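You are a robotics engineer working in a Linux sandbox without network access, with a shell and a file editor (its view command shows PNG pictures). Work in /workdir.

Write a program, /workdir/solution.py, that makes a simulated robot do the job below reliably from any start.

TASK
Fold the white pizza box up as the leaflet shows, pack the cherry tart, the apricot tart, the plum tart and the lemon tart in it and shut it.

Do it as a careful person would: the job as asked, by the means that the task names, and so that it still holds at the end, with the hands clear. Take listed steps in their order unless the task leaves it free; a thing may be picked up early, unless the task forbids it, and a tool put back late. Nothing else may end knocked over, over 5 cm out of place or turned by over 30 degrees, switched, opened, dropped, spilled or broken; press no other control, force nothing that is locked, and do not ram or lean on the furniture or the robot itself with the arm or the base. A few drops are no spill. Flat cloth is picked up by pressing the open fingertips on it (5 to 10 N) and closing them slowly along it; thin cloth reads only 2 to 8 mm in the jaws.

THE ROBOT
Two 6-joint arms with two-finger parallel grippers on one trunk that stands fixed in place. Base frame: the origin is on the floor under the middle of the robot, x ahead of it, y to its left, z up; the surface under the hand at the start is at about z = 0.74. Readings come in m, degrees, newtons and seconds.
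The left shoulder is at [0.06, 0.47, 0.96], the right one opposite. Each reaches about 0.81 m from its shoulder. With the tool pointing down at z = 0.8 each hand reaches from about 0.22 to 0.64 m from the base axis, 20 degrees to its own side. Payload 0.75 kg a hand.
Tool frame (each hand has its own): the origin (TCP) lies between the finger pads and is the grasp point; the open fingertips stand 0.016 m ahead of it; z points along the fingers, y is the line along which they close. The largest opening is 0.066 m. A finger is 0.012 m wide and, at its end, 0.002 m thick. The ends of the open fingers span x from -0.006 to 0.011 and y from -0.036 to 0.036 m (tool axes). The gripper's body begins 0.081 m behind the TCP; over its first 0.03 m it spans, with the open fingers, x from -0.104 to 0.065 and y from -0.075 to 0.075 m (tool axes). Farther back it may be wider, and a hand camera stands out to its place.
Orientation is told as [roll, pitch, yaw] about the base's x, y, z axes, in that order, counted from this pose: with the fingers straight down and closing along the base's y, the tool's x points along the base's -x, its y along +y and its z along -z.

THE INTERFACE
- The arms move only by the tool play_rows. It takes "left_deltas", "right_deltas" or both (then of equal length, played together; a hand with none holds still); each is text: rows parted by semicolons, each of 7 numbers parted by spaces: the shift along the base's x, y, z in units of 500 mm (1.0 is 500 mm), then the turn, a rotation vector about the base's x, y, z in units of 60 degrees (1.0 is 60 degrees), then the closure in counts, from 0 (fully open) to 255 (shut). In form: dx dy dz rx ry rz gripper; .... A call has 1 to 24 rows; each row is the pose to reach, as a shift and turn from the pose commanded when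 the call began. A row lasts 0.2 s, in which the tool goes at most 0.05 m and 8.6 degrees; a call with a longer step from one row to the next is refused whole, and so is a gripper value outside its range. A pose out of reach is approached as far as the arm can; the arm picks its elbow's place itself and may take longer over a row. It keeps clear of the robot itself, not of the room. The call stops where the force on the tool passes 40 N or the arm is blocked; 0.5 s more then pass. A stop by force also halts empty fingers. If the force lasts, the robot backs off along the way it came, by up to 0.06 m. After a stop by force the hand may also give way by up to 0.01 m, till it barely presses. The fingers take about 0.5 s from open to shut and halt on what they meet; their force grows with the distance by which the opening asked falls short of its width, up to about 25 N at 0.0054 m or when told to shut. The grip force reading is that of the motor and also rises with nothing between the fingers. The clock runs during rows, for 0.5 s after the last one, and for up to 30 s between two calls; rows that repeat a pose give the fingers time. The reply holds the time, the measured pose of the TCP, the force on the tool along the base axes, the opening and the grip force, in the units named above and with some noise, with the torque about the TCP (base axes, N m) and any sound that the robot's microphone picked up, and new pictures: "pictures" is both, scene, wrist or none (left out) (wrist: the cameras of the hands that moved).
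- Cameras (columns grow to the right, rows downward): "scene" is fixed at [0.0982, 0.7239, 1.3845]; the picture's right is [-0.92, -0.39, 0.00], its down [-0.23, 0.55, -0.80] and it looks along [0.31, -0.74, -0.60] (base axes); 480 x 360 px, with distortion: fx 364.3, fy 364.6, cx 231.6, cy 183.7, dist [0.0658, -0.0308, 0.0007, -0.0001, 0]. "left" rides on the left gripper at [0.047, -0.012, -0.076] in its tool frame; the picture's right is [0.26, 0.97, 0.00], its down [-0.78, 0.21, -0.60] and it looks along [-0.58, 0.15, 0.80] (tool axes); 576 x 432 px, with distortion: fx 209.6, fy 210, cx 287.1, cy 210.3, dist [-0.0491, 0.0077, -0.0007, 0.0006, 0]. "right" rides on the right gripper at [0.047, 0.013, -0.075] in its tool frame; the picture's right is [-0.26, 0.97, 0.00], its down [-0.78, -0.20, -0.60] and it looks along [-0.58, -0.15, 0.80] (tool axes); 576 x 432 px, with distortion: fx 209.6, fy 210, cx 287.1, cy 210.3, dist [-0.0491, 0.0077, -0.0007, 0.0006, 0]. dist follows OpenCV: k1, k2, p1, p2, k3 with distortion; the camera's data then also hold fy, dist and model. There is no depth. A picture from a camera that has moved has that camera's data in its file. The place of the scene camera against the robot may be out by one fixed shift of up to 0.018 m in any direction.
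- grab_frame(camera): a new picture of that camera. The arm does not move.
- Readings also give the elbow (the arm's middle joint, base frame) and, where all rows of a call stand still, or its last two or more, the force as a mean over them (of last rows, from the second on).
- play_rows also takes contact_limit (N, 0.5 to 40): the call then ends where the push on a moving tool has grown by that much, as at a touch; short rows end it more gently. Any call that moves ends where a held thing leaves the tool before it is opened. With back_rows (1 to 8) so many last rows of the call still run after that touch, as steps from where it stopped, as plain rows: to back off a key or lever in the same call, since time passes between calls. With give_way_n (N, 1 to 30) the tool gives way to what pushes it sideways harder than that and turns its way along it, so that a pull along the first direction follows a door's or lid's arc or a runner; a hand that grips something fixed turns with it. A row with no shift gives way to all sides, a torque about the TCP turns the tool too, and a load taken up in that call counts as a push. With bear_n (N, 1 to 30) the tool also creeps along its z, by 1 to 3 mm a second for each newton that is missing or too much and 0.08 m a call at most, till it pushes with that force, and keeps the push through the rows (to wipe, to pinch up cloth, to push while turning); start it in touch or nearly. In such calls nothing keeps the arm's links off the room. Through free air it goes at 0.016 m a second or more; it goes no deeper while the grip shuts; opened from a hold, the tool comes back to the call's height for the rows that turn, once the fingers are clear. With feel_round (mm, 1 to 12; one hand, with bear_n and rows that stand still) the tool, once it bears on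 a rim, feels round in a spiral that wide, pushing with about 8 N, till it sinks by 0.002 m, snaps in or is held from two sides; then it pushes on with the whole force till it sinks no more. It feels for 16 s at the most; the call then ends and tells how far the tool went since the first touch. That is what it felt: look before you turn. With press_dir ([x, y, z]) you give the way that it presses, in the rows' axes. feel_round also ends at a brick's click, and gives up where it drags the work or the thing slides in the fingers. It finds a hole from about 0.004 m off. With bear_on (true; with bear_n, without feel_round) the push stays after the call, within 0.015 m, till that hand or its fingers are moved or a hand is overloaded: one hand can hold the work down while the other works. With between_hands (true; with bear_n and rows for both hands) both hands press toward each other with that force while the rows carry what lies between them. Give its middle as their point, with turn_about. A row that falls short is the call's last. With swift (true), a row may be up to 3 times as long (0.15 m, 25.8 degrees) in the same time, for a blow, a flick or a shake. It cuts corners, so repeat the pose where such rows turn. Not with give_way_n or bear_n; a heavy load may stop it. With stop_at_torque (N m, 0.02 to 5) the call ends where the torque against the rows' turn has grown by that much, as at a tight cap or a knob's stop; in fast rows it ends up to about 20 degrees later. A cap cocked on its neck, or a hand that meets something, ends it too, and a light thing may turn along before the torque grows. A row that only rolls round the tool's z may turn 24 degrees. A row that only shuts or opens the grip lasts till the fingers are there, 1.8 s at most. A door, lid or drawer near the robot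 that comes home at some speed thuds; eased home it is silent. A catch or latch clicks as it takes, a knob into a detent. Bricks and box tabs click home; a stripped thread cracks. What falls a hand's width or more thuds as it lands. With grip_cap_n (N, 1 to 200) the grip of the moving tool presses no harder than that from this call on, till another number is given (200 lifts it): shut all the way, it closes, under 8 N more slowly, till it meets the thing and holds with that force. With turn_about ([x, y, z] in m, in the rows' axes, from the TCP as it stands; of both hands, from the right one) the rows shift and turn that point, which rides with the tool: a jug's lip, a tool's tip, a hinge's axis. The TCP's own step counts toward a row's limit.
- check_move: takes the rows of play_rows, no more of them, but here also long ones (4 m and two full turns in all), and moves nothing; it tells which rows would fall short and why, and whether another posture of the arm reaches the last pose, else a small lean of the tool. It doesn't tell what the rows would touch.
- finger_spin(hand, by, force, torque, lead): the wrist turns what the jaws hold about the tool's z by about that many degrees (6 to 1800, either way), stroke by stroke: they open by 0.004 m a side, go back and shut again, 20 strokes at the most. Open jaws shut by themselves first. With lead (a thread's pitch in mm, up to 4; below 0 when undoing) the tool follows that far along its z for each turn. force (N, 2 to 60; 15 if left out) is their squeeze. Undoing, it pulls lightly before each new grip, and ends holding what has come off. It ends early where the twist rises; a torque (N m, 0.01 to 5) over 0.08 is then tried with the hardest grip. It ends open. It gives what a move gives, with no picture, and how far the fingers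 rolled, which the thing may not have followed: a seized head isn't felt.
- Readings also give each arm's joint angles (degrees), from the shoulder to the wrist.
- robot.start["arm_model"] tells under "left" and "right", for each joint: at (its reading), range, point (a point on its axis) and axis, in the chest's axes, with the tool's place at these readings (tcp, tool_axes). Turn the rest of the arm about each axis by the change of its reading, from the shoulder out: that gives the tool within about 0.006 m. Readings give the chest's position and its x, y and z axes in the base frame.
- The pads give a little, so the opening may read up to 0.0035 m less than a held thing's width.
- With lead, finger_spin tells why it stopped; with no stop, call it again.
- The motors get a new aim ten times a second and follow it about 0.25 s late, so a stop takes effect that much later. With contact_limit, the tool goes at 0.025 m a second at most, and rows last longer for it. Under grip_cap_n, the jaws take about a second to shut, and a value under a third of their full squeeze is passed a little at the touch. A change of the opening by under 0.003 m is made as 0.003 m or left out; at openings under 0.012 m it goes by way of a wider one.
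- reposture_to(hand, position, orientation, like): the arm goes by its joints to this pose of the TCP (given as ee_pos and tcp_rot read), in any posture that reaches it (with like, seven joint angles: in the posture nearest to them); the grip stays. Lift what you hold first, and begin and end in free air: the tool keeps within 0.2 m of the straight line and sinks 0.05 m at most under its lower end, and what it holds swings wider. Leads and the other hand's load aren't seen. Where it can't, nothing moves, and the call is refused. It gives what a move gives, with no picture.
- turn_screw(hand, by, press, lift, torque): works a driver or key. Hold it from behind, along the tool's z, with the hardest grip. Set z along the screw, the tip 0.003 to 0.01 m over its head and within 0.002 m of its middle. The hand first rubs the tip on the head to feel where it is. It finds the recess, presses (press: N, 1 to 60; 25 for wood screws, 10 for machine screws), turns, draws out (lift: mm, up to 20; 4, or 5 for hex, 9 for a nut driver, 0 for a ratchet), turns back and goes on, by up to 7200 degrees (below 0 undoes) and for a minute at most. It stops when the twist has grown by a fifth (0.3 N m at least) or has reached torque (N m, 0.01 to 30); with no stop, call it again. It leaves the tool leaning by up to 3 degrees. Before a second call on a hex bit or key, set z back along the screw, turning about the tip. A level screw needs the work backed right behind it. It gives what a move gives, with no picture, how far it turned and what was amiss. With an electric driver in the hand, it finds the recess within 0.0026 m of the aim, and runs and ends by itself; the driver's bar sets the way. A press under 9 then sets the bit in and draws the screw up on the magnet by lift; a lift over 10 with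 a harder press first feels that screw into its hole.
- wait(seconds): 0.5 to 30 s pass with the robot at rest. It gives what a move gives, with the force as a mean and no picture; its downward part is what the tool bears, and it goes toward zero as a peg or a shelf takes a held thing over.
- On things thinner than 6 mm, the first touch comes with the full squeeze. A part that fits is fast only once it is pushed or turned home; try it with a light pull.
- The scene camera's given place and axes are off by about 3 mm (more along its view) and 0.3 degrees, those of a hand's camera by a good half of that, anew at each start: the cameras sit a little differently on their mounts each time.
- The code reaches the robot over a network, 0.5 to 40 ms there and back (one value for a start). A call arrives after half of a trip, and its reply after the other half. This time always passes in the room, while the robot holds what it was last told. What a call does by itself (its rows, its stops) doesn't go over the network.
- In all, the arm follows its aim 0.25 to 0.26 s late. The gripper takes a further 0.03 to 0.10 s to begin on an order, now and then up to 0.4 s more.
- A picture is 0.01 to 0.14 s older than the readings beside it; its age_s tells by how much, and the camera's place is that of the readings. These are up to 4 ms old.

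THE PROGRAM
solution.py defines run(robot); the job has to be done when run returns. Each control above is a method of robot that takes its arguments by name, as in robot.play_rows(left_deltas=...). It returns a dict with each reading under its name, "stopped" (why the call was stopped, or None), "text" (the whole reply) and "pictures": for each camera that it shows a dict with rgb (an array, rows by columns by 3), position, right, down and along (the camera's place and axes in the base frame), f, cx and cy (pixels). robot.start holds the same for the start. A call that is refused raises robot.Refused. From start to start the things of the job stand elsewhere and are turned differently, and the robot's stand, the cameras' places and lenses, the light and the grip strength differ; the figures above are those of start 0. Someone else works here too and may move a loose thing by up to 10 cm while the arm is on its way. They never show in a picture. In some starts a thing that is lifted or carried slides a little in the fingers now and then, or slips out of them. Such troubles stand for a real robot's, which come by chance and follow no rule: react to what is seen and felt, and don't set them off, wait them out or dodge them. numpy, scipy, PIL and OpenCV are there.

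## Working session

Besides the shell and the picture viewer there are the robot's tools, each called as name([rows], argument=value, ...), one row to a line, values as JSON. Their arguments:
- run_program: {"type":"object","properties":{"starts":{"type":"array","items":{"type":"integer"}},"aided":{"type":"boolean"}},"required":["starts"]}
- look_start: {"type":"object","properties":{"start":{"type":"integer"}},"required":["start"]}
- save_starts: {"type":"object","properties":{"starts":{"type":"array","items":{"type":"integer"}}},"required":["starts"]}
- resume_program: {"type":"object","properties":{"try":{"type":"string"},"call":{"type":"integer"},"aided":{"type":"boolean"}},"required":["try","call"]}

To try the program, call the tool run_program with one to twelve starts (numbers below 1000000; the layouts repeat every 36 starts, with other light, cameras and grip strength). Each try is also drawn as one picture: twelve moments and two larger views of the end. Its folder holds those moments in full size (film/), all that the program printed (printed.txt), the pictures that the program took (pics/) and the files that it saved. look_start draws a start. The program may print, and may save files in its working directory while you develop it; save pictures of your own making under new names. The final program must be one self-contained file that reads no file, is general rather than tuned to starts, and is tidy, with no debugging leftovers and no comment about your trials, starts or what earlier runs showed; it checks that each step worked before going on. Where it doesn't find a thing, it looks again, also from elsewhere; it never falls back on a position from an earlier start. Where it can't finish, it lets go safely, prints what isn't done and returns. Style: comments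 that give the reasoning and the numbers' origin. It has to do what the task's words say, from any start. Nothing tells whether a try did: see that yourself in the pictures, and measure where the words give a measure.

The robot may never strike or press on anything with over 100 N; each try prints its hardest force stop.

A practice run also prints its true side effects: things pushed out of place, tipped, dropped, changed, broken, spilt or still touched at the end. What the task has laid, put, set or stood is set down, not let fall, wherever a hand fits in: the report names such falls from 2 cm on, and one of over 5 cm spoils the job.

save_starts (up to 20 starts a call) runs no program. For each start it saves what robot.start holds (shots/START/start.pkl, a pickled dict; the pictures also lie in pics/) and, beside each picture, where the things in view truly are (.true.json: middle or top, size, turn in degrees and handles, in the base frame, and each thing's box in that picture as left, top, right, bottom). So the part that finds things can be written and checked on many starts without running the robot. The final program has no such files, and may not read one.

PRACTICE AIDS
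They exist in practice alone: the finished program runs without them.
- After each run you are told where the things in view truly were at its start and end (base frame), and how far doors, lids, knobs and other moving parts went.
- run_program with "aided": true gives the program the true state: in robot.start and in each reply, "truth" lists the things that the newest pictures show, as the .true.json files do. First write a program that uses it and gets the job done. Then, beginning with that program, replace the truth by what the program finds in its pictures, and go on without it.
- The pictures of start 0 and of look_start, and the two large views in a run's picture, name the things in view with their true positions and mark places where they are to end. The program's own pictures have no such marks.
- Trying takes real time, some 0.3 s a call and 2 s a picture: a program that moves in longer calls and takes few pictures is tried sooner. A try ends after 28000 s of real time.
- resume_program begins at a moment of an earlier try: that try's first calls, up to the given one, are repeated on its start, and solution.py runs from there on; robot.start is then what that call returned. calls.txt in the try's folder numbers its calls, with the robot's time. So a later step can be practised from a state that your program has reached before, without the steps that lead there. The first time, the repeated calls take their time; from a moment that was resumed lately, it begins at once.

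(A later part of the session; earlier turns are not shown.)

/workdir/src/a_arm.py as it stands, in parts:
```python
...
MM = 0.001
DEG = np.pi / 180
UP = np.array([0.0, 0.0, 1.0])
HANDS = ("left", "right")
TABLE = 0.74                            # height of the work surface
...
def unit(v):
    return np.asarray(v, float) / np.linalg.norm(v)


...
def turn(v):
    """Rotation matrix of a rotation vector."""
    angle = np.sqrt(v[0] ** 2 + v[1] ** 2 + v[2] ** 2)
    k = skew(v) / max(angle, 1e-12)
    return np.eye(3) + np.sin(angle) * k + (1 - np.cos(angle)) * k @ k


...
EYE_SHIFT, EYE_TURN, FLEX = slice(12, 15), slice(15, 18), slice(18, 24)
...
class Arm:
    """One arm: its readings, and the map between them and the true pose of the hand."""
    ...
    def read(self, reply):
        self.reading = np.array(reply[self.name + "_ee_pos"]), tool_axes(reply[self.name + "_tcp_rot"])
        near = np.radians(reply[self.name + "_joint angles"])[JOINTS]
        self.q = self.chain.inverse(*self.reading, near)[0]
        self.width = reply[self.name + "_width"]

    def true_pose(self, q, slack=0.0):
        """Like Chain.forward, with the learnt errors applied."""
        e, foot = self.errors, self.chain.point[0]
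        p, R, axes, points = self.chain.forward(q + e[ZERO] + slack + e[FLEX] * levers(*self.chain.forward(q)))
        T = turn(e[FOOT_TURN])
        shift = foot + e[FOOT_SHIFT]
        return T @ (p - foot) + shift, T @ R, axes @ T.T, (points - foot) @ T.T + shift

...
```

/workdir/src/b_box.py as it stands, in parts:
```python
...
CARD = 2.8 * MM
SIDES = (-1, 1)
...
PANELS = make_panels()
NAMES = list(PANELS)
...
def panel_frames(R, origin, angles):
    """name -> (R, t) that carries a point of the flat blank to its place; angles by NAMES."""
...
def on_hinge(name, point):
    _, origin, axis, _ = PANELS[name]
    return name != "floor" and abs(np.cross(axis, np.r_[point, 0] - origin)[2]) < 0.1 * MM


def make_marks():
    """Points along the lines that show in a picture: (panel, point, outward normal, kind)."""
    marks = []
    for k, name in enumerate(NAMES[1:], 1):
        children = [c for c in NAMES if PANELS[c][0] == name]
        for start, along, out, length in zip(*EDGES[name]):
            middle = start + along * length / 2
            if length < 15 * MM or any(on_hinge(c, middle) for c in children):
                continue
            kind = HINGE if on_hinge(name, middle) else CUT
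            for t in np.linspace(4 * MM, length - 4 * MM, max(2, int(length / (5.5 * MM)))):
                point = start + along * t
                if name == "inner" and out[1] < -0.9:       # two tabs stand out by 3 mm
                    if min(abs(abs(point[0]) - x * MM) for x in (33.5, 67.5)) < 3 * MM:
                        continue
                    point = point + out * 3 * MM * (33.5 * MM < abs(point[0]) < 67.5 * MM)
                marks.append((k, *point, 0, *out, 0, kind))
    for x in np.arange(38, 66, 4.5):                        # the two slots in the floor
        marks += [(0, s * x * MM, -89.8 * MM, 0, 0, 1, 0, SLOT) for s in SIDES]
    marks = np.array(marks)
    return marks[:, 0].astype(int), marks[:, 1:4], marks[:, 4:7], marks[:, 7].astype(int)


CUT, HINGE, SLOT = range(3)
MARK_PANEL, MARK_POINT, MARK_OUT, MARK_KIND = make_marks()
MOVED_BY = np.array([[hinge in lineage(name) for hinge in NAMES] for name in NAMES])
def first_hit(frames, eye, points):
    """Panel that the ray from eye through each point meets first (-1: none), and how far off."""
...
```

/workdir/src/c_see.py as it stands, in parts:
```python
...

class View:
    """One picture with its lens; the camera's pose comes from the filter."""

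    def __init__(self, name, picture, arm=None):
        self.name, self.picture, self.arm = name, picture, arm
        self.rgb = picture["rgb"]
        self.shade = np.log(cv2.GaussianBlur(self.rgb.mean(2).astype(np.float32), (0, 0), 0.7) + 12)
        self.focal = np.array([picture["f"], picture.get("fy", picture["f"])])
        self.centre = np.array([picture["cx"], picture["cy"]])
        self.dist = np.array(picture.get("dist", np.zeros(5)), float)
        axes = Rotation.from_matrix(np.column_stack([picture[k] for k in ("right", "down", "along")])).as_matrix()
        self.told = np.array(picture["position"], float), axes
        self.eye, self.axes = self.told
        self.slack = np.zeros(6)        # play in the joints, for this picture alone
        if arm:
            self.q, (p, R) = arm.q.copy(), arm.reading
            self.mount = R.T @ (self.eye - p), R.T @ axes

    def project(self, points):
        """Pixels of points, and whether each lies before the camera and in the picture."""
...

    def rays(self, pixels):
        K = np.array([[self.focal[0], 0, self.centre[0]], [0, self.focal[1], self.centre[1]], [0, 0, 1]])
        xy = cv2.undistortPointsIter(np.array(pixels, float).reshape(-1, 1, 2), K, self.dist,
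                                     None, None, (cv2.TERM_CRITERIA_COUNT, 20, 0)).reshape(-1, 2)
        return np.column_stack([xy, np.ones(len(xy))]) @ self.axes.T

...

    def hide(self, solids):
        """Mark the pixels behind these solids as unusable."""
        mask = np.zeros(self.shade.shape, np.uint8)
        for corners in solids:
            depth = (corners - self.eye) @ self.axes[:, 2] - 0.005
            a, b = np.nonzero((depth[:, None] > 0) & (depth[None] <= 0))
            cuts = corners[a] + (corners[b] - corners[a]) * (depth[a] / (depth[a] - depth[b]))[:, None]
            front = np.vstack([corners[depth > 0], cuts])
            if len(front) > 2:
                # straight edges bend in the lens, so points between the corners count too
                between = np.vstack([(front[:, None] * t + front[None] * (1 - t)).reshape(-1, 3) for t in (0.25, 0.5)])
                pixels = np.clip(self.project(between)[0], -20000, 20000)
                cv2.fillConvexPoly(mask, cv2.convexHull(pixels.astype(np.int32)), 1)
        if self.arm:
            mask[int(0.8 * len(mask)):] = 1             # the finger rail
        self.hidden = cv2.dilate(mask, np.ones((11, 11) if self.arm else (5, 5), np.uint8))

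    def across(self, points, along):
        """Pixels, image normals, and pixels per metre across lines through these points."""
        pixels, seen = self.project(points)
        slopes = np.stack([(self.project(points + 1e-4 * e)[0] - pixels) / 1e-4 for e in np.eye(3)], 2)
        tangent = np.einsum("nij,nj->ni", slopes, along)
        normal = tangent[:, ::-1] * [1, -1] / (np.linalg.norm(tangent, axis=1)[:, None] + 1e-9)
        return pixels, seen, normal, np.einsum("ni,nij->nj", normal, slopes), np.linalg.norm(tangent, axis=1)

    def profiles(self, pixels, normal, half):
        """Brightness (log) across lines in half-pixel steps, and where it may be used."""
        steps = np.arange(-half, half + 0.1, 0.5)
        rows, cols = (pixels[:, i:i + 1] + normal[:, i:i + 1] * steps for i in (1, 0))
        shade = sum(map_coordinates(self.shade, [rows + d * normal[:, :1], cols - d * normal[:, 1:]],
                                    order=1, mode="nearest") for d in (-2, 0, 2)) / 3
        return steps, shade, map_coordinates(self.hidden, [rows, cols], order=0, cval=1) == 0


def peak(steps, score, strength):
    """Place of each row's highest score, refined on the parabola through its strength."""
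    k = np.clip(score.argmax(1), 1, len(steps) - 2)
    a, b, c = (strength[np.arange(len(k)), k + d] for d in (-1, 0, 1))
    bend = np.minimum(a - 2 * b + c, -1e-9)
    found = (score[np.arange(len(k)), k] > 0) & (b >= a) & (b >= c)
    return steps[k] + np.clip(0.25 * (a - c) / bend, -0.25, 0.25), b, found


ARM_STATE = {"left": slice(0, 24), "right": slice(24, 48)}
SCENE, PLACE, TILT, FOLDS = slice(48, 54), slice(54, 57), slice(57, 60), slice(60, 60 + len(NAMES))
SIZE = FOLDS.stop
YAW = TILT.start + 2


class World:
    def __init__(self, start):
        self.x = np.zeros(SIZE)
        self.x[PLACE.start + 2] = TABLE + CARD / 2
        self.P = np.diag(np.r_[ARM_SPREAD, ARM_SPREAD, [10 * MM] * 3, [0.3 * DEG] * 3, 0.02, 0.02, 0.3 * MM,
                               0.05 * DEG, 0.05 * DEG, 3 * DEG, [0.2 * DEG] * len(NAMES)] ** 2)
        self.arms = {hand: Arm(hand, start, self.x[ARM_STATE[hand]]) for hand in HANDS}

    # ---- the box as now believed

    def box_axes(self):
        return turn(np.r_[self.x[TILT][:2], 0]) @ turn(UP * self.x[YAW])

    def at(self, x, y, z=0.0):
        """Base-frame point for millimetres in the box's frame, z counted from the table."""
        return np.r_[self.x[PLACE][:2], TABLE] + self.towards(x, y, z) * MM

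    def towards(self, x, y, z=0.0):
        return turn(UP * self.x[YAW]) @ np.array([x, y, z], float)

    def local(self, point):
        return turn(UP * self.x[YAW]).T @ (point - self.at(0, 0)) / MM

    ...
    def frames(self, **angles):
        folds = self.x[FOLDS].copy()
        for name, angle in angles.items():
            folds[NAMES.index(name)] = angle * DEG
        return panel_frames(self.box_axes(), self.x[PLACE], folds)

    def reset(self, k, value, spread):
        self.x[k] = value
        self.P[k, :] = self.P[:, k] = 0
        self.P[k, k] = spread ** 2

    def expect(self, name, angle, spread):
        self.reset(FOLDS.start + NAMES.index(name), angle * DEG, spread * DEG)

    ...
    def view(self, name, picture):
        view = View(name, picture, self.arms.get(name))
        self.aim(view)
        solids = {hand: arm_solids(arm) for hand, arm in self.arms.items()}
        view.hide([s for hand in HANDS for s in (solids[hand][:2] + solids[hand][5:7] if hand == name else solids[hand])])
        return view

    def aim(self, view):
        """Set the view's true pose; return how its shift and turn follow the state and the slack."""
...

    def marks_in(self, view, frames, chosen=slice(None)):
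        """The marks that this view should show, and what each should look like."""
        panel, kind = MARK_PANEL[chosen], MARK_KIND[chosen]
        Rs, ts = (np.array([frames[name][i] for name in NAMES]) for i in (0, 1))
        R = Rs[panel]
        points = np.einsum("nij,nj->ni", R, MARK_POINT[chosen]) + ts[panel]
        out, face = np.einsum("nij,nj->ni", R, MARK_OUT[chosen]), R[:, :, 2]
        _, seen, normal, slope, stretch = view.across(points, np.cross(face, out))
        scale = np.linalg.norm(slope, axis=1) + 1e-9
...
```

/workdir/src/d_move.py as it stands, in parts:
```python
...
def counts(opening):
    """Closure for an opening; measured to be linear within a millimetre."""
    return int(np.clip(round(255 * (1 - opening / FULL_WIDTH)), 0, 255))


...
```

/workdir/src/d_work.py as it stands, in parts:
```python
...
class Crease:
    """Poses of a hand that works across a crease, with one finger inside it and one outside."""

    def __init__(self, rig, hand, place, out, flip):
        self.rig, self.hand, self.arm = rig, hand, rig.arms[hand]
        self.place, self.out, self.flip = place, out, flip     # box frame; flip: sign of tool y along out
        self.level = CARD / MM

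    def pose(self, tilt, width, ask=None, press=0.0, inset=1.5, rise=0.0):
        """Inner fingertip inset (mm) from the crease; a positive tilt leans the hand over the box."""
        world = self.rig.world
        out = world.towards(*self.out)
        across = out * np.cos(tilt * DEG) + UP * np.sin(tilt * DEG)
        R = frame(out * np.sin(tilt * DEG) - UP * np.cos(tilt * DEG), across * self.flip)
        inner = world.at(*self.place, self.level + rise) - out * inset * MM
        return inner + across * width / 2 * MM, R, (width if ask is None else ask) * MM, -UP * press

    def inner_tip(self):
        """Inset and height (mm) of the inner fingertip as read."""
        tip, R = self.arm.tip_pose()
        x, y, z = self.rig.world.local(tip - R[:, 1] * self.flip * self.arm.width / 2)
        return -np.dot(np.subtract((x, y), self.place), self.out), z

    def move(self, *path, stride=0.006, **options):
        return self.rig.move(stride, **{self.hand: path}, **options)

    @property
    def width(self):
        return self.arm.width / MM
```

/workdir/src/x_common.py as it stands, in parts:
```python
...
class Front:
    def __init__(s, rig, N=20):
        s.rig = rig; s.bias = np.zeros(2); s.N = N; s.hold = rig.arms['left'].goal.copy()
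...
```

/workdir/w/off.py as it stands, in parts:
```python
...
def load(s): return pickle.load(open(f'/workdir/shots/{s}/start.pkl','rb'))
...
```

View /workdir/w/f1.png

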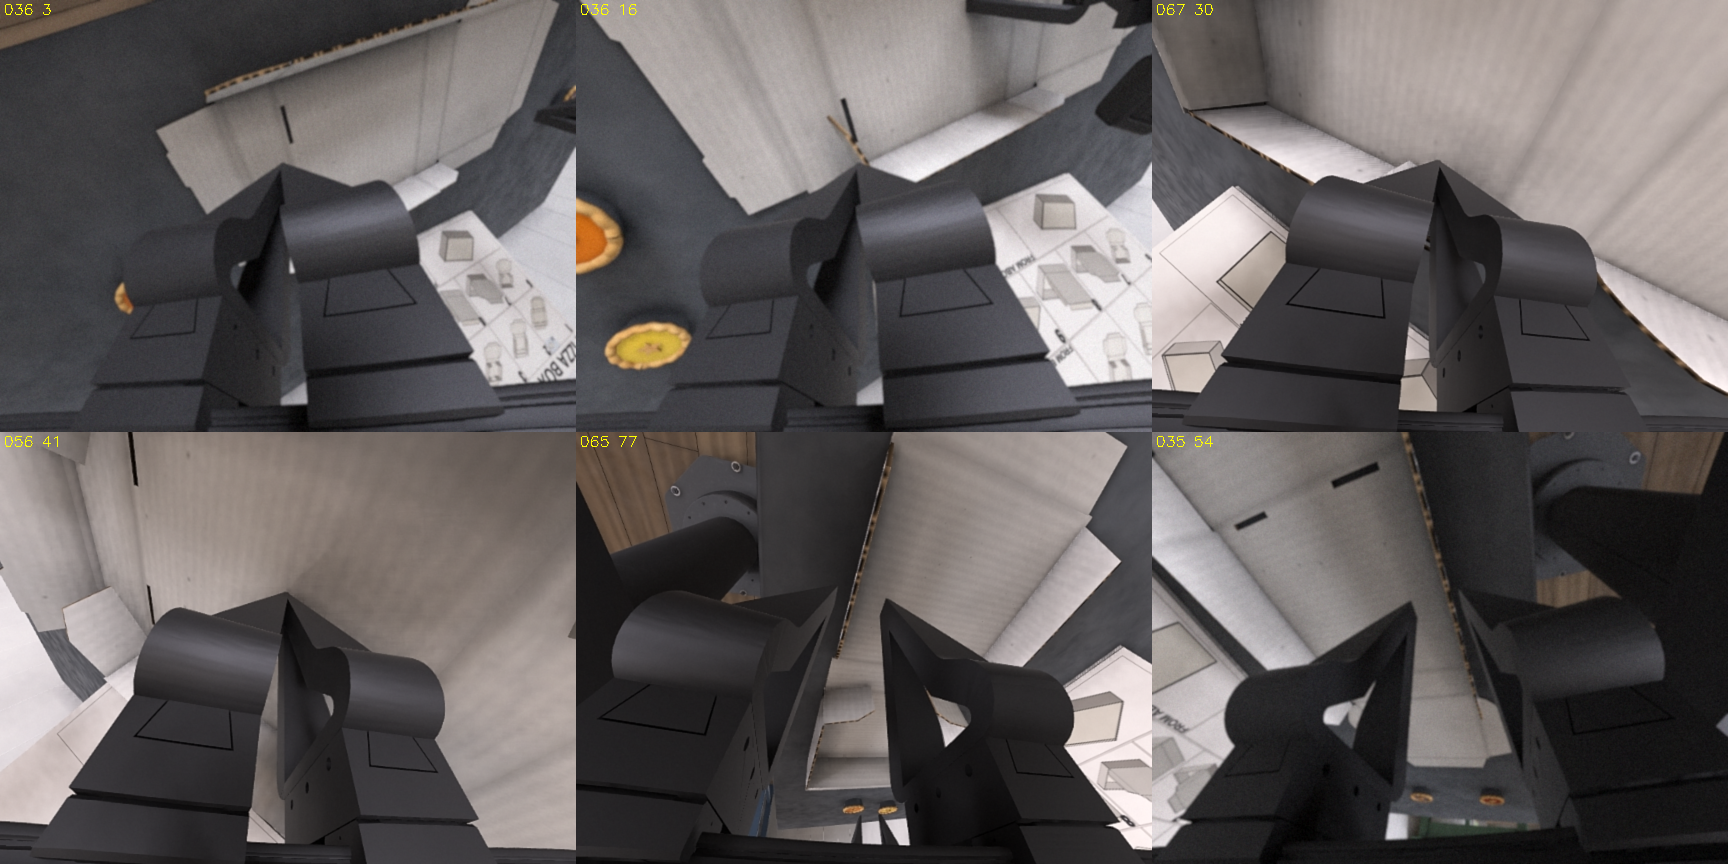

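```bash
cd /workdir && mkdir -p src/old && cp src/*.py src/old/ && rm src/e*.py src/lib0.py src/x_common.py src/d_work.py && cd src && git init -q 2>/dev/null; mv a_arm.py p1_arm.py; mv b_box.py p2_box.py; mv c_see.py p3_see.py; mv d_move.py p4_move.py
python3 - <<'E'
import re
s=open('p2_box.py').read()
s=s.replace('''            kind = HINGE if on_hinge(name, middle) else CUT
''','''            kind = HINGE if on_hinge(name, middle) else FLUTED if abs(out[0]) > 0.7 else CUT
''')
s=s.replace('''CUT, HINGE, SLOT = range(3)
''','''# Cuts that run along y lay the flutes bare, a brown band; the other cuts are white.
CUT, FLUTED, HINGE, SLOT = range(4)
''')
open('p2_box.py','w').write(s)

s=open('p3_see.py').read()
s=s.replace('''        self.rgb = picture["rgb"]
        self.shade = np.log(cv2.GaussianBlur(self.rgb.mean(2).astype(np.float32), (0, 0), 0.7) + 12)
''','''        self.rgb = cv2.GaussianBlur(picture["rgb"].astype(np.float32), (0, 0), 0.7)
        self.shade = np.log(self.rgb.mean(2) + 12)
        self.warmth = (self.rgb[..., 0] - self.rgb[..., 2]) / (self.rgb.sum(2) + 30)
''')
s=s.replace('''        self.name, self.picture, self.arm = name, picture, arm
''','''        self.arm = arm
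''').replace('def __init__(self, name, picture, arm=None):','def __init__(self, picture, arm=None):').replace('View(name, picture, self.arms.get(name))','View(picture, self.arms.get(name))')
a=s.index('    def rays(self, pixels):'); b=s.index('    def hide(self, solids):')
s=s[:a]+'''    def plan(self, level, *layers):
        """Layers of the picture as they lie on a level plane (PLAN), and where that is in sight."""
        pixels, seen = self.project(np.column_stack([PLAN.reshape(-1, 2), np.full(PLAN.size // 2, level)]))
        pixels = pixels.astype(np.float32).reshape(PLAN.shape)
        hidden, *layers = (cv2.remap(layer, pixels, None, cv2.INTER_LINEAR) for layer in (self.hidden, *layers))
        steep = np.linalg.norm(PLAN - self.eye[:2], axis=2) < 2.5 * (self.eye[2] - level)
        return seen.reshape(steep.shape) & steep & (hidden == 0), *layers

'''+s[b:]
a=s.index('    def profiles(self'); b=s.index('def peak(')
s=s[:a]+'''    def profiles(self, pixels, normal, half):
        """Brightness (log) and warmth across lines in half-pixel steps, and where they may be used."""
        steps = np.arange(-half, half + 0.1, 0.5)
        rows, cols = (pixels[:, i:i + 1] + normal[:, i:i + 1] * steps for i in (1, 0))
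        shade, warmth = (sum(map_coordinates(layer, [rows + d * normal[:, :1], cols - d * normal[:, 1:]], order=1,
                                             mode="nearest") for d in (-2, 0, 2)) / 3
                         for layer in (self.shade, self.warmth))
        return steps, shade, warmth, map_coordinates(self.hidden, [rows, cols], order=0, cval=1) == 0


'''+s[b:]
s=s.replace('''class View:
''','''CELL = 3 * MM       # PLAN is a grid over all of the table that the arms can reach
PLAN = np.stack(np.meshgrid(np.arange(0.08, 0.82, CELL), np.arange(-0.74, 0.74, CELL), indexing="ij"), 2)


class View:
''')
s=s.replace('''        self.arms = {hand: Arm(hand, start, self.x[ARM_STATE[hand]]) for hand in HANDS}
''','''        self.arms = {hand: Arm(hand, start, self.x[ARM_STATE[hand]]) for hand in HANDS}
''')
s=s.replace('''    def box_axes(self):
        return turn(np.r_[self.x[TILT][:2], 0]) @ turn(UP * self.x[YAW])

''','''    @property
    def sense(self):
        """1 with the lid to the robot's left. With -1 the box's frame is mirrored, so that
        its x still points away from the robot and the hands merely swap their parts."""
        return 1 if np.cos(self.x[YAW]) > 0 else -1

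    def box_axes(self):
        return turn(UP * self.x[YAW]) * [self.sense, 1, 1]

''')
s=s.replace("return turn(UP * self.x[YAW]) @ np.array([x, y, z], float)","return self.box_axes() @ np.array([x, y, z], float)")
s=s.replace("return turn(UP * self.x[YAW]).T @ (point - self.at(0, 0)) / MM","return self.box_axes().T @ (point - self.at(0, 0)) / MM")
s=s.replace("return panel_frames(self.box_axes(), self.x[PLACE], folds)","return panel_frames(turn(np.r_[self.x[TILT][:2], 0]) @ self.box_axes(), self.x[PLACE], folds)")
a=s.index('    def marks_in(self')
s=s[:a]+'''    def marks_in(self, view, frames, chosen):
        """Those of the chosen marks that this view should show, and what each should look like."""
        panel, kind = MARK_PANEL[chosen], MARK_KIND[chosen]
        Rs, ts = (np.array([frames[name][i] for name in NAMES]) for i in (0, 1))
        R = Rs[panel]
        points = np.einsum("nij,nj->ni", R, MARK_POINT[chosen]) + ts[panel]
        out, face = np.einsum("nij,nj->ni", R, MARK_OUT[chosen]), R[:, :, 2]
        _, seen, normal, slope, stretch = view.across(points, np.cross(face, out))
        scale = np.linalg.norm(slope, axis=1) + 1e-9
        facing = (slope * out).sum(1) / scale
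        normal, slope = (v * np.where(facing < 0, -1, 1)[:, None] for v in (normal, slope))
        back = view.eye - points
        thick = (slope * face).sum(1) * CARD            # pixels that the cut covers
        band = (kind == FLUTED) & ((back * out).sum(1) > 0) & (np.abs(thick) > 2.5)
        # a band is seen even edge-on, so its line of sight is tried a little clear of the card
        seen &= (band | (np.abs(facing) > 0.08)) & (
            first_hit(frames, view.eye, points + out * MM * band[:, None])[1] > np.linalg.norm(back, axis=1) - 4 * MM)
        # white card ends at the face that lies farther out in the picture; at a brown cut, at the nearer face
        nearer = points + face * (np.sign((back * face).sum(1)) * CARD / 2)[:, None]
        rim = points + face * (np.sign(thick) * CARD / 2)[:, None]
        beyond = slope / scale[:, None] ** 2
        behind = first_hit(frames, view.eye, rim + 1.5 * beyond)[0]
        level = (behind >= 0) & (np.abs((Rs[behind, :, 2] * face).sum(1)) > 0.97)
        line = (kind == SLOT) | (kind == HINGE) & level
        clear = (behind < 0) & (first_hit(frames, view.eye, rim + 5 * beyond)[0] < 0) & ~line & ~band
        step = (behind >= 0) & ~level & ~line & ~band
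        near_face = line | step & (kind == HINGE) | (kind == FLUTED)
        points = np.where(band[:, None], points, np.where(near_face[:, None], nearer, rim))
        marks = dict(panel=panel, points=points, pixels=view.project(points)[0], normal=normal, slope=slope,
                     clear=clear, band=band, slot=kind == SLOT, line=line, sure=clear | band | (kind == SLOT),
                     weight=np.minimum(1.0, stretch * 5.5 * MM / 7))    # crowded marks repeat one another
        return {key: value[seen & (clear | band | line | step)] for key, value in marks.items()}

    def strengths(self, view, marks, half):
        """How much each place across the marks looks as it should; 1 is the least that counts."""
        steps, shade, warmth, usable = view.profiles(marks["pixels"], marks["normal"], half + 4)
        fall = -2 * gaussian_filter1d(shade, 1.5, axis=1, order=1)
        dip, ridge = (gaussian_filter1d(v - v.mean(1, keepdims=True), 5, axis=1, order=2, truncate=5) * 25
                      for v in (shade, -warmth))
        clear, band, slot, line = (marks[key][:, None] for key in ("clear", "band", "slot", "line"))
        # card is over twice as bright as the table; folds and creases differ by a few per cent
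        strength = np.select([clear, band, slot, line], [fall / 0.06, ridge / 0.012, dip / 0.05, dip / 0.008],
                             np.abs(fall) / 0.012)
        strength[~marks["sure"][:, None] & (gaussian_filter1d(np.abs(fall), 4, axis=1) > 0.07)] = 0
        return steps[8:-8], strength[:, 8:-8] * usable[:, 8:-8], usable[:, 8:-8]

    def jacobian(self, view, frames, marks):
        """Change of each mark's place across its line with the state and the view's slack."""
        points, slope = marks["points"], marks["slope"]
        by_state, by_slack = self.aim(view)
        by_camera = -np.hstack([slope, np.cross(points - view.eye, slope)])
        H = by_camera @ by_state
        H[:, PLACE], H[:, TILT] = slope, np.cross(points - self.x[PLACE], slope)
        for k, name in enumerate(NAMES[1:], 1):
            (R, t), (_, point, axis, _) = frames[name], PANELS[name]
            lever = np.cross(points - R @ point - t, slope) @ (R @ axis) * self.sense
            H[:, FOLDS.start + k] = MOVED_BY[marks["panel"], k] * lever
        return H, by_camera @ by_slack

    def vague(self):
        return np.sqrt(np.diag(self.P)[FOLDS]) > VAGUE * DEG

    def update(self, views):
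        """Fit the state to the views. Returns the share of the card's outline found in place."""
        n = SIZE + 6 * len(views)
        prior = np.zeros((n, n))
        prior[:SIZE, :SIZE], prior[SIZE:, SIZE:] = self.P, np.eye(n - SIZE) * JOINT_PLAY ** 2
        start, inverse = np.r_[self.x, np.zeros(n - SIZE)], np.linalg.inv(prior)
        state, chosen = start.copy(), ~MOVED_BY[MARK_PANEL][:, self.vague()].any(1)
        for view in views:
            view.slack = np.zeros(6)
        # the search band starts as wide as the doubt and narrows to the sharpness of an edge
        for narrow in (1, 0.8, 0.6, 0.45, 0.3, 0.2, 0.12, 0.06, 0, 0):
            frames, information, pull, tally = self.frames(), inverse.copy(), inverse @ (start - state), np.zeros(2)
            for i, view in enumerate(views):
                self.aim(view)
                marks = self.marks_in(view, frames, chosen)
                if not len(marks["panel"]):
                    continue
                H = np.zeros((len(marks["panel"]), n))
                H[:, :SIZE], H[:, SIZE + 6 * i:SIZE + 6 * i + 6] = self.jacobian(view, frames, marks)
                wide = 1.2 + narrow * np.minimum(np.sqrt(((H @ prior) * H).sum(1)), 16)
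                steps, strength, usable = self.strengths(view, marks, np.ceil(2.5 * wide.max()))
                near = np.exp(-0.5 * (steps / (1.5 * wide[:, None])) ** 2) * (np.abs(steps) < 2.5 * wide[:, None])
                offset, ok = peak(steps, np.sqrt(np.maximum(strength, 0)) * (strength > 1) * near, strength)
                ok &= marks["sure"] | (wide < 4)        # faint lines are mistaken from afar
                noise = np.where(marks["sure"], 1.0, 2.5) * np.maximum(1, wide / 2)
                weight = ok * marks["weight"] / noise ** 2 / (1 + (offset / wide) ** 2) ** 2
                information += (H * weight[:, None]).T @ H
                pull += H.T @ (weight * offset)
                counted = marks["sure"] * usable[:, len(steps) // 2] * marks["weight"]
                tally += (counted * ok * (np.abs(offset) < 2)).sum(), counted.sum()
            state += np.linalg.solve(information, pull)
            self.x[:] = state[:SIZE]
            for i, view in enumerate(views):
                view.slack = state[SIZE + 6 * i:SIZE + 6 * i + 6].copy()
        self.P = np.linalg.inv(information)[:SIZE, :SIZE]
        for view in views:
            self.aim(view)
        return tally[0] / max(tally[1], 10)

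    def agreement(self, views, frames, chosen):
        """Chosen marks that are found near their place, less half of those that are missing."""
        total = 0.0
        for view in views:
            marks = self.marks_in(view, frames, chosen)
            if len(marks["panel"]):
                _, strength, usable = self.strengths(view, marks, 3)
                found = np.clip(strength.max(1) - 0.5, 0, 1)
                total += (marks["weight"] * usable.all(1) * np.where(marks["sure"], 1.5 * found - 0.5, 0.2 * found - 0.1)).sum()
        return total

    def scan(self, views, name):
        """The angle at which a vague fold best agrees with the views; None if none does."""
        k = NAMES.index(name)
        others = self.vague() & (np.arange(len(NAMES)) != k)
        chosen = MOVED_BY[MARK_PANEL, k] & ~MOVED_BY[MARK_PANEL][:, others].any(1)
        middle, doubt = self.angle(name), self.doubt(name)
        angles = np.arange(max(-3, middle - 2 * doubt), min(110, middle + 2 * doubt), 2.0)
        scores = np.array([self.agreement(views, self.frames(**{name: angle}), chosen) for angle in angles])
        scores = gaussian_filter1d(scores, 0.7)
        return angles[scores.argmax()] if scores.max() > 1.5 else None

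    def fit(self, views):
        """Like update, but vague folds are looked for first, with the box fitted without them."""
        names = [name for name, vague in zip(NAMES, self.vague()) if vague]
        if names:
            before = self.x.copy(), self.P.copy()
            self.update(views)
            found = {}
            for name in names:
                angle = self.scan(views, name)
                if angle is not None:
                    found[name] = angle
                    self.expect(name, angle, 4)
            self.x[:], self.P = before
            for name, angle in found.items():
                self.expect(name, angle, 4)
        return self.update(views)

    # ---- finding the box afresh

    def likeness(self, view, card):
        """For each cell of PLAN: how well the card's outline would fit with the box shifted there."""
        half = 150
        shape, frames = np.zeros((2 * half + 1,) * 2, np.uint8), self.frames()
        for name in NAMES:
            R, t = frames[name]
            rays = np.c_[PANELS[name][3], np.zeros(len(PANELS[name][3]))] @ R.T + t - view.eye
            shadow = view.eye + rays * ((TABLE - view.eye[2]) / np.minimum(rays[:, 2], -0.02))[:, None]
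            cells = (shadow - self.x[PLACE])[:, 1::-1] / CELL + half
            cv2.fillConvexPoly(shape, np.round(np.clip(cells, -5000, 5000)).astype(np.int32), 1)
        around = cv2.dilate(shape, np.ones((17, 17), np.uint8)) - shape
        template = shape / max(shape.sum(), 1) - around / max(around.sum(), 1)
        return cv2.filter2D(card, -1, template.astype(np.float32), borderType=cv2.BORDER_CONSTANT)

    def search(self, views, turns, reach, blur):
        """Place and yaw, within these turns (degrees) and reach (m) of the present ones, at which
        the bright patch in the views best fits the box. The views may disagree by blur (m)."""
        cards = []
        for view in views:
            seen, shade, warmth = view.plan(TABLE, view.shade, view.warmth)
            seen &= warmth < np.median(view.warmth) + 0.08      # neither crust nor a wooden floor
            levels = np.clip(shade * 40, 0, 255).astype(np.uint8)
            split = cv2.threshold(levels[seen], 0, 255, cv2.THRESH_OTSU)[0] if seen.any() else 0
            cards.append((np.where(levels > split, 1, -1) * seen).astype(np.float32))
        within = np.linalg.norm(PLAN - self.x[PLACE][:2], axis=2) < reach
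        slack = np.ones((2 * int(blur / CELL) + 1,) * 2, np.uint8)
        yaw, results = self.x[YAW], []
        for change in turns:
            self.x[YAW] = yaw + change * DEG
            maps = [self.likeness(view, card) for view, card in zip(views, cards)]
            score = np.where(within, sum(cv2.dilate(m, slack) + m / 2 for m in maps), -np.inf)
            results.append((score.max(), *PLAN.reshape(-1, 2)[score.argmax()], self.x[YAW]))
        self.x[YAW] = yaw
        return max(results)[1:]

    def place(self, x, y, yaw, shift, turned):
        self.reset(PLACE.start, x, shift * MM)
        self.reset(PLACE.start + 1, y, shift * MM)
        self.reset(YAW, yaw, turned * DEG)

    # ---- the fingertips

    def sight_fingertips(self, view):
        """With the open fingers before the card: learn from their tips how the camera sits."""
        arm = view.arm
        p, R = arm.true_pose(view.q, view.slack)[:2]
        rows, misses = [], []
        for s in SIDES:
            corner, root = (p + R @ (v * [1, s, 1] + [0, s * arm.width / 2, 0]) for v in FINGER_RIDGE)
            (pixel, behind), seen = view.project(np.array([corner, root]))
            offsets = np.stack(np.meshgrid(*[np.arange(-13, 13, 0.25)] * 2), 2).reshape(-1, 2)
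            window = map_coordinates(view.rgb.mean(2), (pixel + offsets).T[::-1], order=1)
            dark, bright = np.percentile(window, (4, 60))
            along = offsets @ unit(pixel - behind)
            finger = window < (dark + bright) / 2
            if not seen[0] or bright < 1.8 * dark or finger[along > 10].any():
                return False
            misses += list(offsets[finger & (along > along[finger].max() - 1)].mean(0))
            slopes = np.column_stack([(view.project(corner[None] + 1e-4 * e)[0][0] - pixel) / 1e-4 for e in np.eye(3)])
            H = np.zeros((2, SIZE))
            H[:, ARM_STATE[arm.name]][:, EYE_SHIFT] = -slopes @ R
            H[:, ARM_STATE[arm.name]][:, EYE_TURN] = -np.cross(corner - view.eye, slopes) @ R
            rows.append(H)
        H = np.vstack(rows)
        gain = self.P @ H.T @ np.linalg.inv(H @ self.P @ H.T + 0.5 ** 2 * np.eye(4))
        self.x += gain @ misses
        self.P -= gain @ H @ self.P
        return True


# ---- the tarts: dark cups, 56 mm wide and 22 mm high, with a rim of crust round the filling

TART_RADIUS, TART_TOP = 28 * MM, 21 * MM
# Colour of each filling against its own crust (log of red, green, blue), in the order of packing
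FILLINGS = {"cherry": (-0.35, -1.2, -0.8), "apricot": (0, -0.25, -0.7), "plum": (-0.8, -1.1, -0.2), "lemon": (-0.05, 0.1, -0.3)}


def ring(inner, outer):
    radius = np.hypot(*np.mgrid[-15:16, -15:16]) * CELL
    weights = np.clip(np.minimum(radius - inner, outer - radius) / CELL + 0.5, 0, 1)
    return (weights / weights.sum()).astype(np.float32)


def find_tarts(view, level=TABLE):
    """name -> (middle, its spread in m) of the tarts standing on this level that the view shows."""
    seen, warmth, rgb = view.plan(level + TART_TOP, view.warmth, view.rgb)
    if not seen.any():
        return {}
    crust = np.clip((warmth - np.median(warmth[seen]) - 0.05) / 0.1, 0, 1)
    kernels = ring(21 * MM, TART_RADIUS), ring(TART_RADIUS + MM, 36 * MM), ring(6 * MM, 15 * MM)
    shares = [np.maximum(cv2.filter2D(seen.astype(np.float32), -1, k), 1e-3) for k in kernels]

    def mean(layer, k):
        return cv2.filter2D(layer * seen, -1, kernels[k]) / shares[k]

    score = (mean(crust, 0) - mean(crust, 1)) * (np.minimum.reduce(shares) > 0.55)
    peaks = (score > 0.5) & (score == cv2.dilate(score, np.ones((15, 15), np.uint8)))
    colours = np.log([(mean(rgb[..., c], 2) + 8) / (mean(rgb[..., c], 0) + 8) for c in range(3)]) if peaks.any() else None
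    found = []
    for i, j in zip(*np.nonzero(peaks[2:-2, 2:-2])):
        patch = np.maximum(score[i:i + 5, j:j + 5] - 0.7 * score[i + 2, j + 2], 0)
        middle = np.einsum("ij,ijk->k", patch, PLAN[i:i + 5, j:j + 5]) / patch.sum()
        distance = np.linalg.norm(np.r_[middle, level] - view.eye)
        spread = 1 * MM + (0.02 if view.arm else 0.006) * distance ** 2 / (view.eye[2] - level) / shares[0][i + 2, j + 2] ** 2
        unlike = {name: np.linalg.norm(colours[:, i + 2, j + 2] - colour) for name, colour in FILLINGS.items()}
        name = min(unlike, key=unlike.get)
        found.append((unlike[name], name, (middle, spread), colours[:, i + 2, j + 2], score[i + 2, j + 2]))
    return found
'''
s=s.replace('''    return steps[k] + np.clip(0.25 * (a - c) / bend, -0.25, 0.25), b, found''','''    return steps[k] + np.clip(0.25 * (a - c) / bend, -0.25, 0.25), found''')
s=s.replace('''YAW = TILT.start + 2
''','''YAW = TILT.start + 2
JOINT_PLAY = 0.3 * DEG  # what the arm's model leaves unexplained in a single picture
VAGUE = 12              # a fold in more doubt than this (degrees) is looked for, not just corrected
# The corner of a fingertip that the hand's camera sees, and a point back along that finger
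FINGER_RIDGE = np.array([(9.5, 0.5, 16), (19, 4, -16)]) * MM
''')
open('p3_see.py','w').write(s)
E
cd /workdir; cat > w/lib.py <<'E'
import glob,pickle,json,time,sys
src=''.join(open(f).read() for f in sorted(glob.glob('/workdir/src/p[1-3]_*.py')))
exec(compile(src,'parts','exec'))
np.set_printoptions(precision=2, suppress=True, linewidth=200)
def shot(s):
    S=pickle.load(open(f'/workdir/shots/{s}/start.pkl','rb')); T={}
    for f in glob.glob(f'/workdir/shots/{s}/pics/*.true.json'):
        for t in json.load(open(f))['things']: T[t['name']]=t
    return S,T
E
cat > w/t2.py <<'E'
exec(open('w/lib.py').read())
cols={n:[] for n in FILLINGS}
for s in range(36):
    S,T=shot(s); W=World(S); t0=time.time()
    views=[W.view(n,S['pictures'][n]) for n in ('scene','left','right')]
    W.x[PLACE][:2]=.42,0
    x,y,yaw=W.search(views,range(-88,90,4),.35,.02)
    x0,P0=W.x.copy(),W.P.copy(); res=[]
    for flip in (0,1):
        W.x[:],W.P=x0,P0.copy(); W.place(x,y,yaw+flip*np.pi,20,3)
        if flip: W.x[PLACE][:2]-=W.towards(0,.165)[:2]
        res.append((W.update(views),W.x.copy(),W.P.copy()))
    q,W.x[:],W.P=max(res,key=lambda r:r[0]); 
    for v in views: v.slack*=0; W.aim(v)
    b=T['white pizza box']; txt=''
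    for v,n in zip(views,'slr'):
        for u,name,(m,sp),col,sc in find_tarts(v):
            near=min((np.linalg.norm(m-T[k+' tart']['centre'][:2]),k) for k in FILLINGS if k+' tart' in T)
            if near[0]<.05: cols[near[1]].append(col)
            txt+=' %s:%s%s%.0f/%.0f'%(n,near[1][0],'' if name==near[1] else '!',near[0]*1e3,sp*1e3)
    print(s,'q %.2f %.2f'%(res[0][0],res[1][0]),'err',np.round((W.x[PLACE][:2]-b['centre'][:2])*1e3),'%.1f'%((W.x[YAW]/DEG-b['yaw']+180)%360-180),'%.1fs'%(time.time()-t0),txt)
for n,c in cols.items(): print(n,len(c),np.mean(c,0),np.std(c,0))
E
python3 w/t2.py
```

```text
0 q 0.75 0.26 err [2. 0.] 0.3 2.0s  s:c2/7 s:p2/8 l:c6/30 r:a3/16
1 q 0.78 0.14 err [ 1. -0.] 0.2 2.1s  s:c2/7 s:p2/7 s:l3/14 r:l2/17
2 q 0.81 0.18 err [-2. -5.] -0.4 2.0s  s:c4/8 s:a!13/27 s:p6/8 s:l10/18 l:c6/12 l:a4/20 r:a4/10 r:l5/12
3 q 0.74 0.18 err [-2.  1.] 0.6 1.9s  s:a4/7 s:l5/7 r:a2/10
4 q 0.77 0.15 err [ 2. -5.] -0.5 1.9s  s:c5/6 s:a!10/18 s:l11/58 s:p4/8 l:p10/15
5 q 0.66 0.22 err [2. 3.] 0.2 1.8s  s:c!11/33 s:a1/7 s:l2/8 l:c!4/18 l:p4/11 r:l3/15
6 q 0.71 0.21 err [-0. -3.] -0.5 1.8s  s:c2/6 s:l5/13 s:p2/7 l:c5/12 l:p6/17 r:l3/12
7 q 0.19 0.82 err [-4.  1.] -0.0 2.1s  s:l3/8 s:a1/7 s:p!8/14 l:l3/28 l:p7/15 r:l2/10 r:a4/19
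8 q 0.65 0.17 err [8. 3.] 0.3 2.0s  s:c7/6 s:a!19/17 s:p8/6 s:l18/18 l:c3/15 r:a9/20
9 q 0.73 0.19 err [-1.  2.] 0.3 1.8s  s:a2/9 s:c!3/14 s:l3/10 l:c2/12 r:a!2/11 r:l4/25
10 q 0.74 0.17 err [-1. -0.] 0.1 1.9s  s:c2/9 s:p2/11 l:c7/38 l:p7/18 r:a5/13
11 q 0.71 0.20 err [ 2. -5.] 0.0 1.8s  s:c4/6 s:p3/7 l:c!11/11 l:p6/9 r:l4/11 r:a5/36
12 q 0.70 0.24 err [-4.  5.] 0.2 1.9s  s:a!4/26 l:c6/13 r:a6/11 r:l6/10
13 q 0.75 0.14 err [-1. -0.] -0.7 2.0s  s:a3/12 s:l2/13 s:p!7/48 l:c3/10 r:a7/12 r:l5/14
14 q 0.81 0.17 err [ 0. -1.] 0.2 1.9s  s:a5/7 s:l5/7 l:c6/26 r:a2/11 r:l2/23
15 q 0.77 0.17 err [ 1. -1.] -0.3 2.0s  s:c2/9 s:p2/11 l:c4/11 l:p5/12 r:a0/15
16 q 0.69 0.18 err [ 0. -3.] -0.1 1.8s  s:c1/6 s:p1/8 l:c!7/12 r:l4/12 r:a3/12
17 q 0.66 0.22 err [ 1. -3.] -0.0 1.8s  s:a!7/14 s:l8/15 r:a1/12 r:l2/13
18 q 0.77 0.12 err [-4. -1.] -0.1 1.9s  s:a8/7 s:l8/7 s:p!14/17 l:p9/15
19 q 0.87 0.22 err [-5. -1.] 0.2 1.8s  s:c7/39 s:a!9/19 s:l9/20 s:p11/14 l:c9/10 r:a5/9 r:l5/9
20 q 0.71 0.20 err [-3.  0.] -0.4 1.8s  s:l17/31 s:c!7/14 s:p!8/15 l:c3/10 l:p4/14 r:l6/12
21 q 0.82 0.23 err [1. 5.] 0.4 1.9s  s:c8/13 s:a!12/20 l:p2/12 l:c3/17 r:a5/8 r:l6/11
22 q 0.69 0.12 err [-4.  0.] 0.1 2.1s  s:a!6/7 s:l6/7 s:c!8/15 l:p4/11 r:a5/11 r:l8/30
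23 q 0.78 0.18 err [ 1. -1.] -0.6 1.9s  s:c2/6 s:p2/6 s:l17/19 l:c4/11 l:p4/11 r:a2/9 r:l1/12
24 q 0.73 0.17 err [-0. -2.] -0.3 1.9s  s:a5/12 s:p!8/17 s:l6/12 l:p7/16 r:a6/14
25 q 0.66 0.22 err [-0. -0.] 0.1 1.9s  s:a!7/18 s:c2/14 s:p!2/15 l:p5/18 r:a5/14 r:l2/16
26 q 0.71 0.16 err [-2. -2.] -0.0 2.0s  s:c2/10 s:p2/9 l:c4/21 l:p5/12 r:a2/10
27 q 0.82 0.19 err [-5. -3.] -0.4 1.9s  s:l7/7 s:a6/7 l:p8/11 r:l6/13
28 q 0.75 0.15 err [ 2. -0.] -0.6 2.0s  s:a6/10 s:l7/12 l:p6/28 r:a2/12 r:l4/17
29 q 0.71 0.20 err [-7.  1.] -0.1 2.0s  s:a5/7 s:c!8/20 s:l5/8 l:c9/12 r:a4/12 r:l6/11
30 q 0.69 0.22 err [-4.  0.] 0.2 1.9s  s:a!7/7 s:c!8/19 s:l7/8 s:p!11/19 l:c4/11 l:p7/15 r:a5/14 r:l5/11
31 q 0.81 0.17 err [-6. -3.] -0.5 2.0s  s:a!8/15 s:p4/6 s:l12/15 s:c6/7 l:a5/35 l:p8/14 r:a5/10
32 q 0.75 0.24 err [-1.  2.] -0.1 2.0s  s:a5/7 s:l5/7 l:p6/23 r:l2/10
33 q 0.80 0.23 err [-1. -6.] 0.4 2.0s  s:c3/14 s:p!3/15 l:c10/11 r:l6/15
34 q 0.73 0.24 err [0. 1.] 0.5 2.0s  s:a4/7 s:l4/7 s:p!6/16 l:p2/10 r:a4/10
35 q 0.80 0.15 err [ 3. -4.] 0.1 2.3s  s:c4/7 s:p3/8 l:c7/11 l:p9/28 r:a3/12
cherry 46 [-0.18 -0.88 -0.71] [0.09 0.24 0.2 ]
apricot 53 [ 0.16 -0.1  -0.72] [0.08 0.12 0.35]
plum 46 [-0.59 -0.81 -0.44] [0.19 0.24 0.09]
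lemon 50 [ 0.19  0.2  -0.39] [0.07 0.06 0.21]
```

```bash
cd /workdir && python3 - <<'E'
s=open('src/p3_see.py').read()
a=s.index('    colours = np.log(['); b=s.index('    found = []',a)
s=s[:a]+'''    red, green, blue = (mean(rgb[..., c], 2) / np.median(rgb[..., c][seen]) for c in range(3))
    hues = np.degrees(np.arctan2(np.sqrt(3) * (green - blue), 2 * red - green - blue))
'''+s[b:]
s=s.replace("np.linalg.norm(colours[:, i + 2, j + 2] - colour) for name, colour in","abs(hues[i + 2, j + 2] - hue) for name, hue in").replace("colours[:, i + 2, j + 2], score","(hues[i + 2, j + 2], spread*1e3), score")
a=s.index('# Colour of each filling'); b=s.index('def ring(')
s=s[:a]+'''# Hue of each filling (degrees, the table taken as grey), in the order of packing
FILLINGS = {"cherry": 5, "apricot": 26, "plum": -15, "lemon": 46}


'''+s[b:]
open('src/p3_see.py','w').write(s)
E
sed -i 's/^for n,c in cols.items.*/for n,c in cols.items(): print(n,len(c),[(int(h),int(s)) for h,s in sorted(c)])/' w/t2.py; python3 w/t2.py | tail -4
```

```text
cherry 46 [(0, 9), (0, 10), (1, 10), (1, 11), (1, 11), (2, 6), (2, 21), (2, 11), (2, 10), (2, 18), (2, 6), (2, 10), (2, 6), (3, 38), (3, 6), (3, 6), (3, 10), (3, 8), (3, 26), (3, 6), (3, 6), (3, 29), (3, 6), (3, 10), (3, 12), (3, 11), (4, 6), (4, 6), (4, 14), (4, 7), (4, 12), (5, 10), (5, 9), (5, 12), (5, 12), (6, 38), (6, 13), (7, 17), (7, 13), (8, 14), (8, 14), (8, 32), (10, 14), (10, 15), (13, 18), (14, 19)]
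apricot 53 [(22, 11), (23, 7), (24, 14), (24, 17), (24, 35), (24, 7), (25, 11), (25, 13), (25, 10), (25, 26), (25, 13), (26, 10), (26, 19), (26, 9), (26, 9), (26, 15), (26, 19), (26, 10), (26, 18), (26, 8), (27, 10), (27, 19), (27, 36), (27, 9), (27, 14), (27, 10), (27, 6), (27, 9), (27, 13), (27, 9), (27, 6), (27, 6), (27, 19), (27, 7), (28, 6), (28, 8), (28, 17), (28, 7), (28, 26), (28, 7), (28, 14), (28, 12), (28, 11), (29, 12), (29, 14), (29, 11), (30, 19), (31, 7), (32, 11), (32, 12), (32, 11), (33, 6), (34, 12)]
plum 46 [(-60, 17), (-57, 11), (-24, 10), (-23, 8), (-23, 6), (-23, 11), (-20, 10), (-19, 6), (-19, 11), (-18, 28), (-17, 10), (-17, 14), (-17, 7), (-15, 22), (-14, 15), (-14, 6), (-13, 9), (-12, 11), (-10, 6), (-10, 18), (-10, 7), (-8, 7), (-8, 7), (-6, 8), (-5, 12), (-5, 8), (-4, 14), (-4, 15), (-3, 10), (-2, 11), (-1, 16), (0, 15), (0, 7), (0, 14), (2, 14), (4, 15), (5, 27), (5, 17), (5, 15), (8, 15), (8, 16), (11, 15), (11, 18), (13, 13), (16, 17), (17, 47)]
lemon 50 [(41, 58), (42, 18), (42, 30), (42, 18), (43, 15), (43, 19), (43, 13), (43, 17), (43, 14), (44, 13), (44, 11), (44, 25), (44, 16), (44, 11), (45, 14), (45, 11), (45, 10), (45, 11), (45, 14), (45, 11), (45, 7), (46, 11), (46, 30), (46, 10), (46, 12), (46, 8), (46, 6), (46, 10), (46, 12), (46, 13), (46, 7), (46, 6), (46, 11), (47, 9), (47, 6), (47, 11), (47, 7), (47, 8), (47, 16), (47, 27), (47, 8), (47, 9), (47, 6), (48, 14), (48, 13), (53, 6), (54, 7), (55, 22), (55, 12), (57, 16)]
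```

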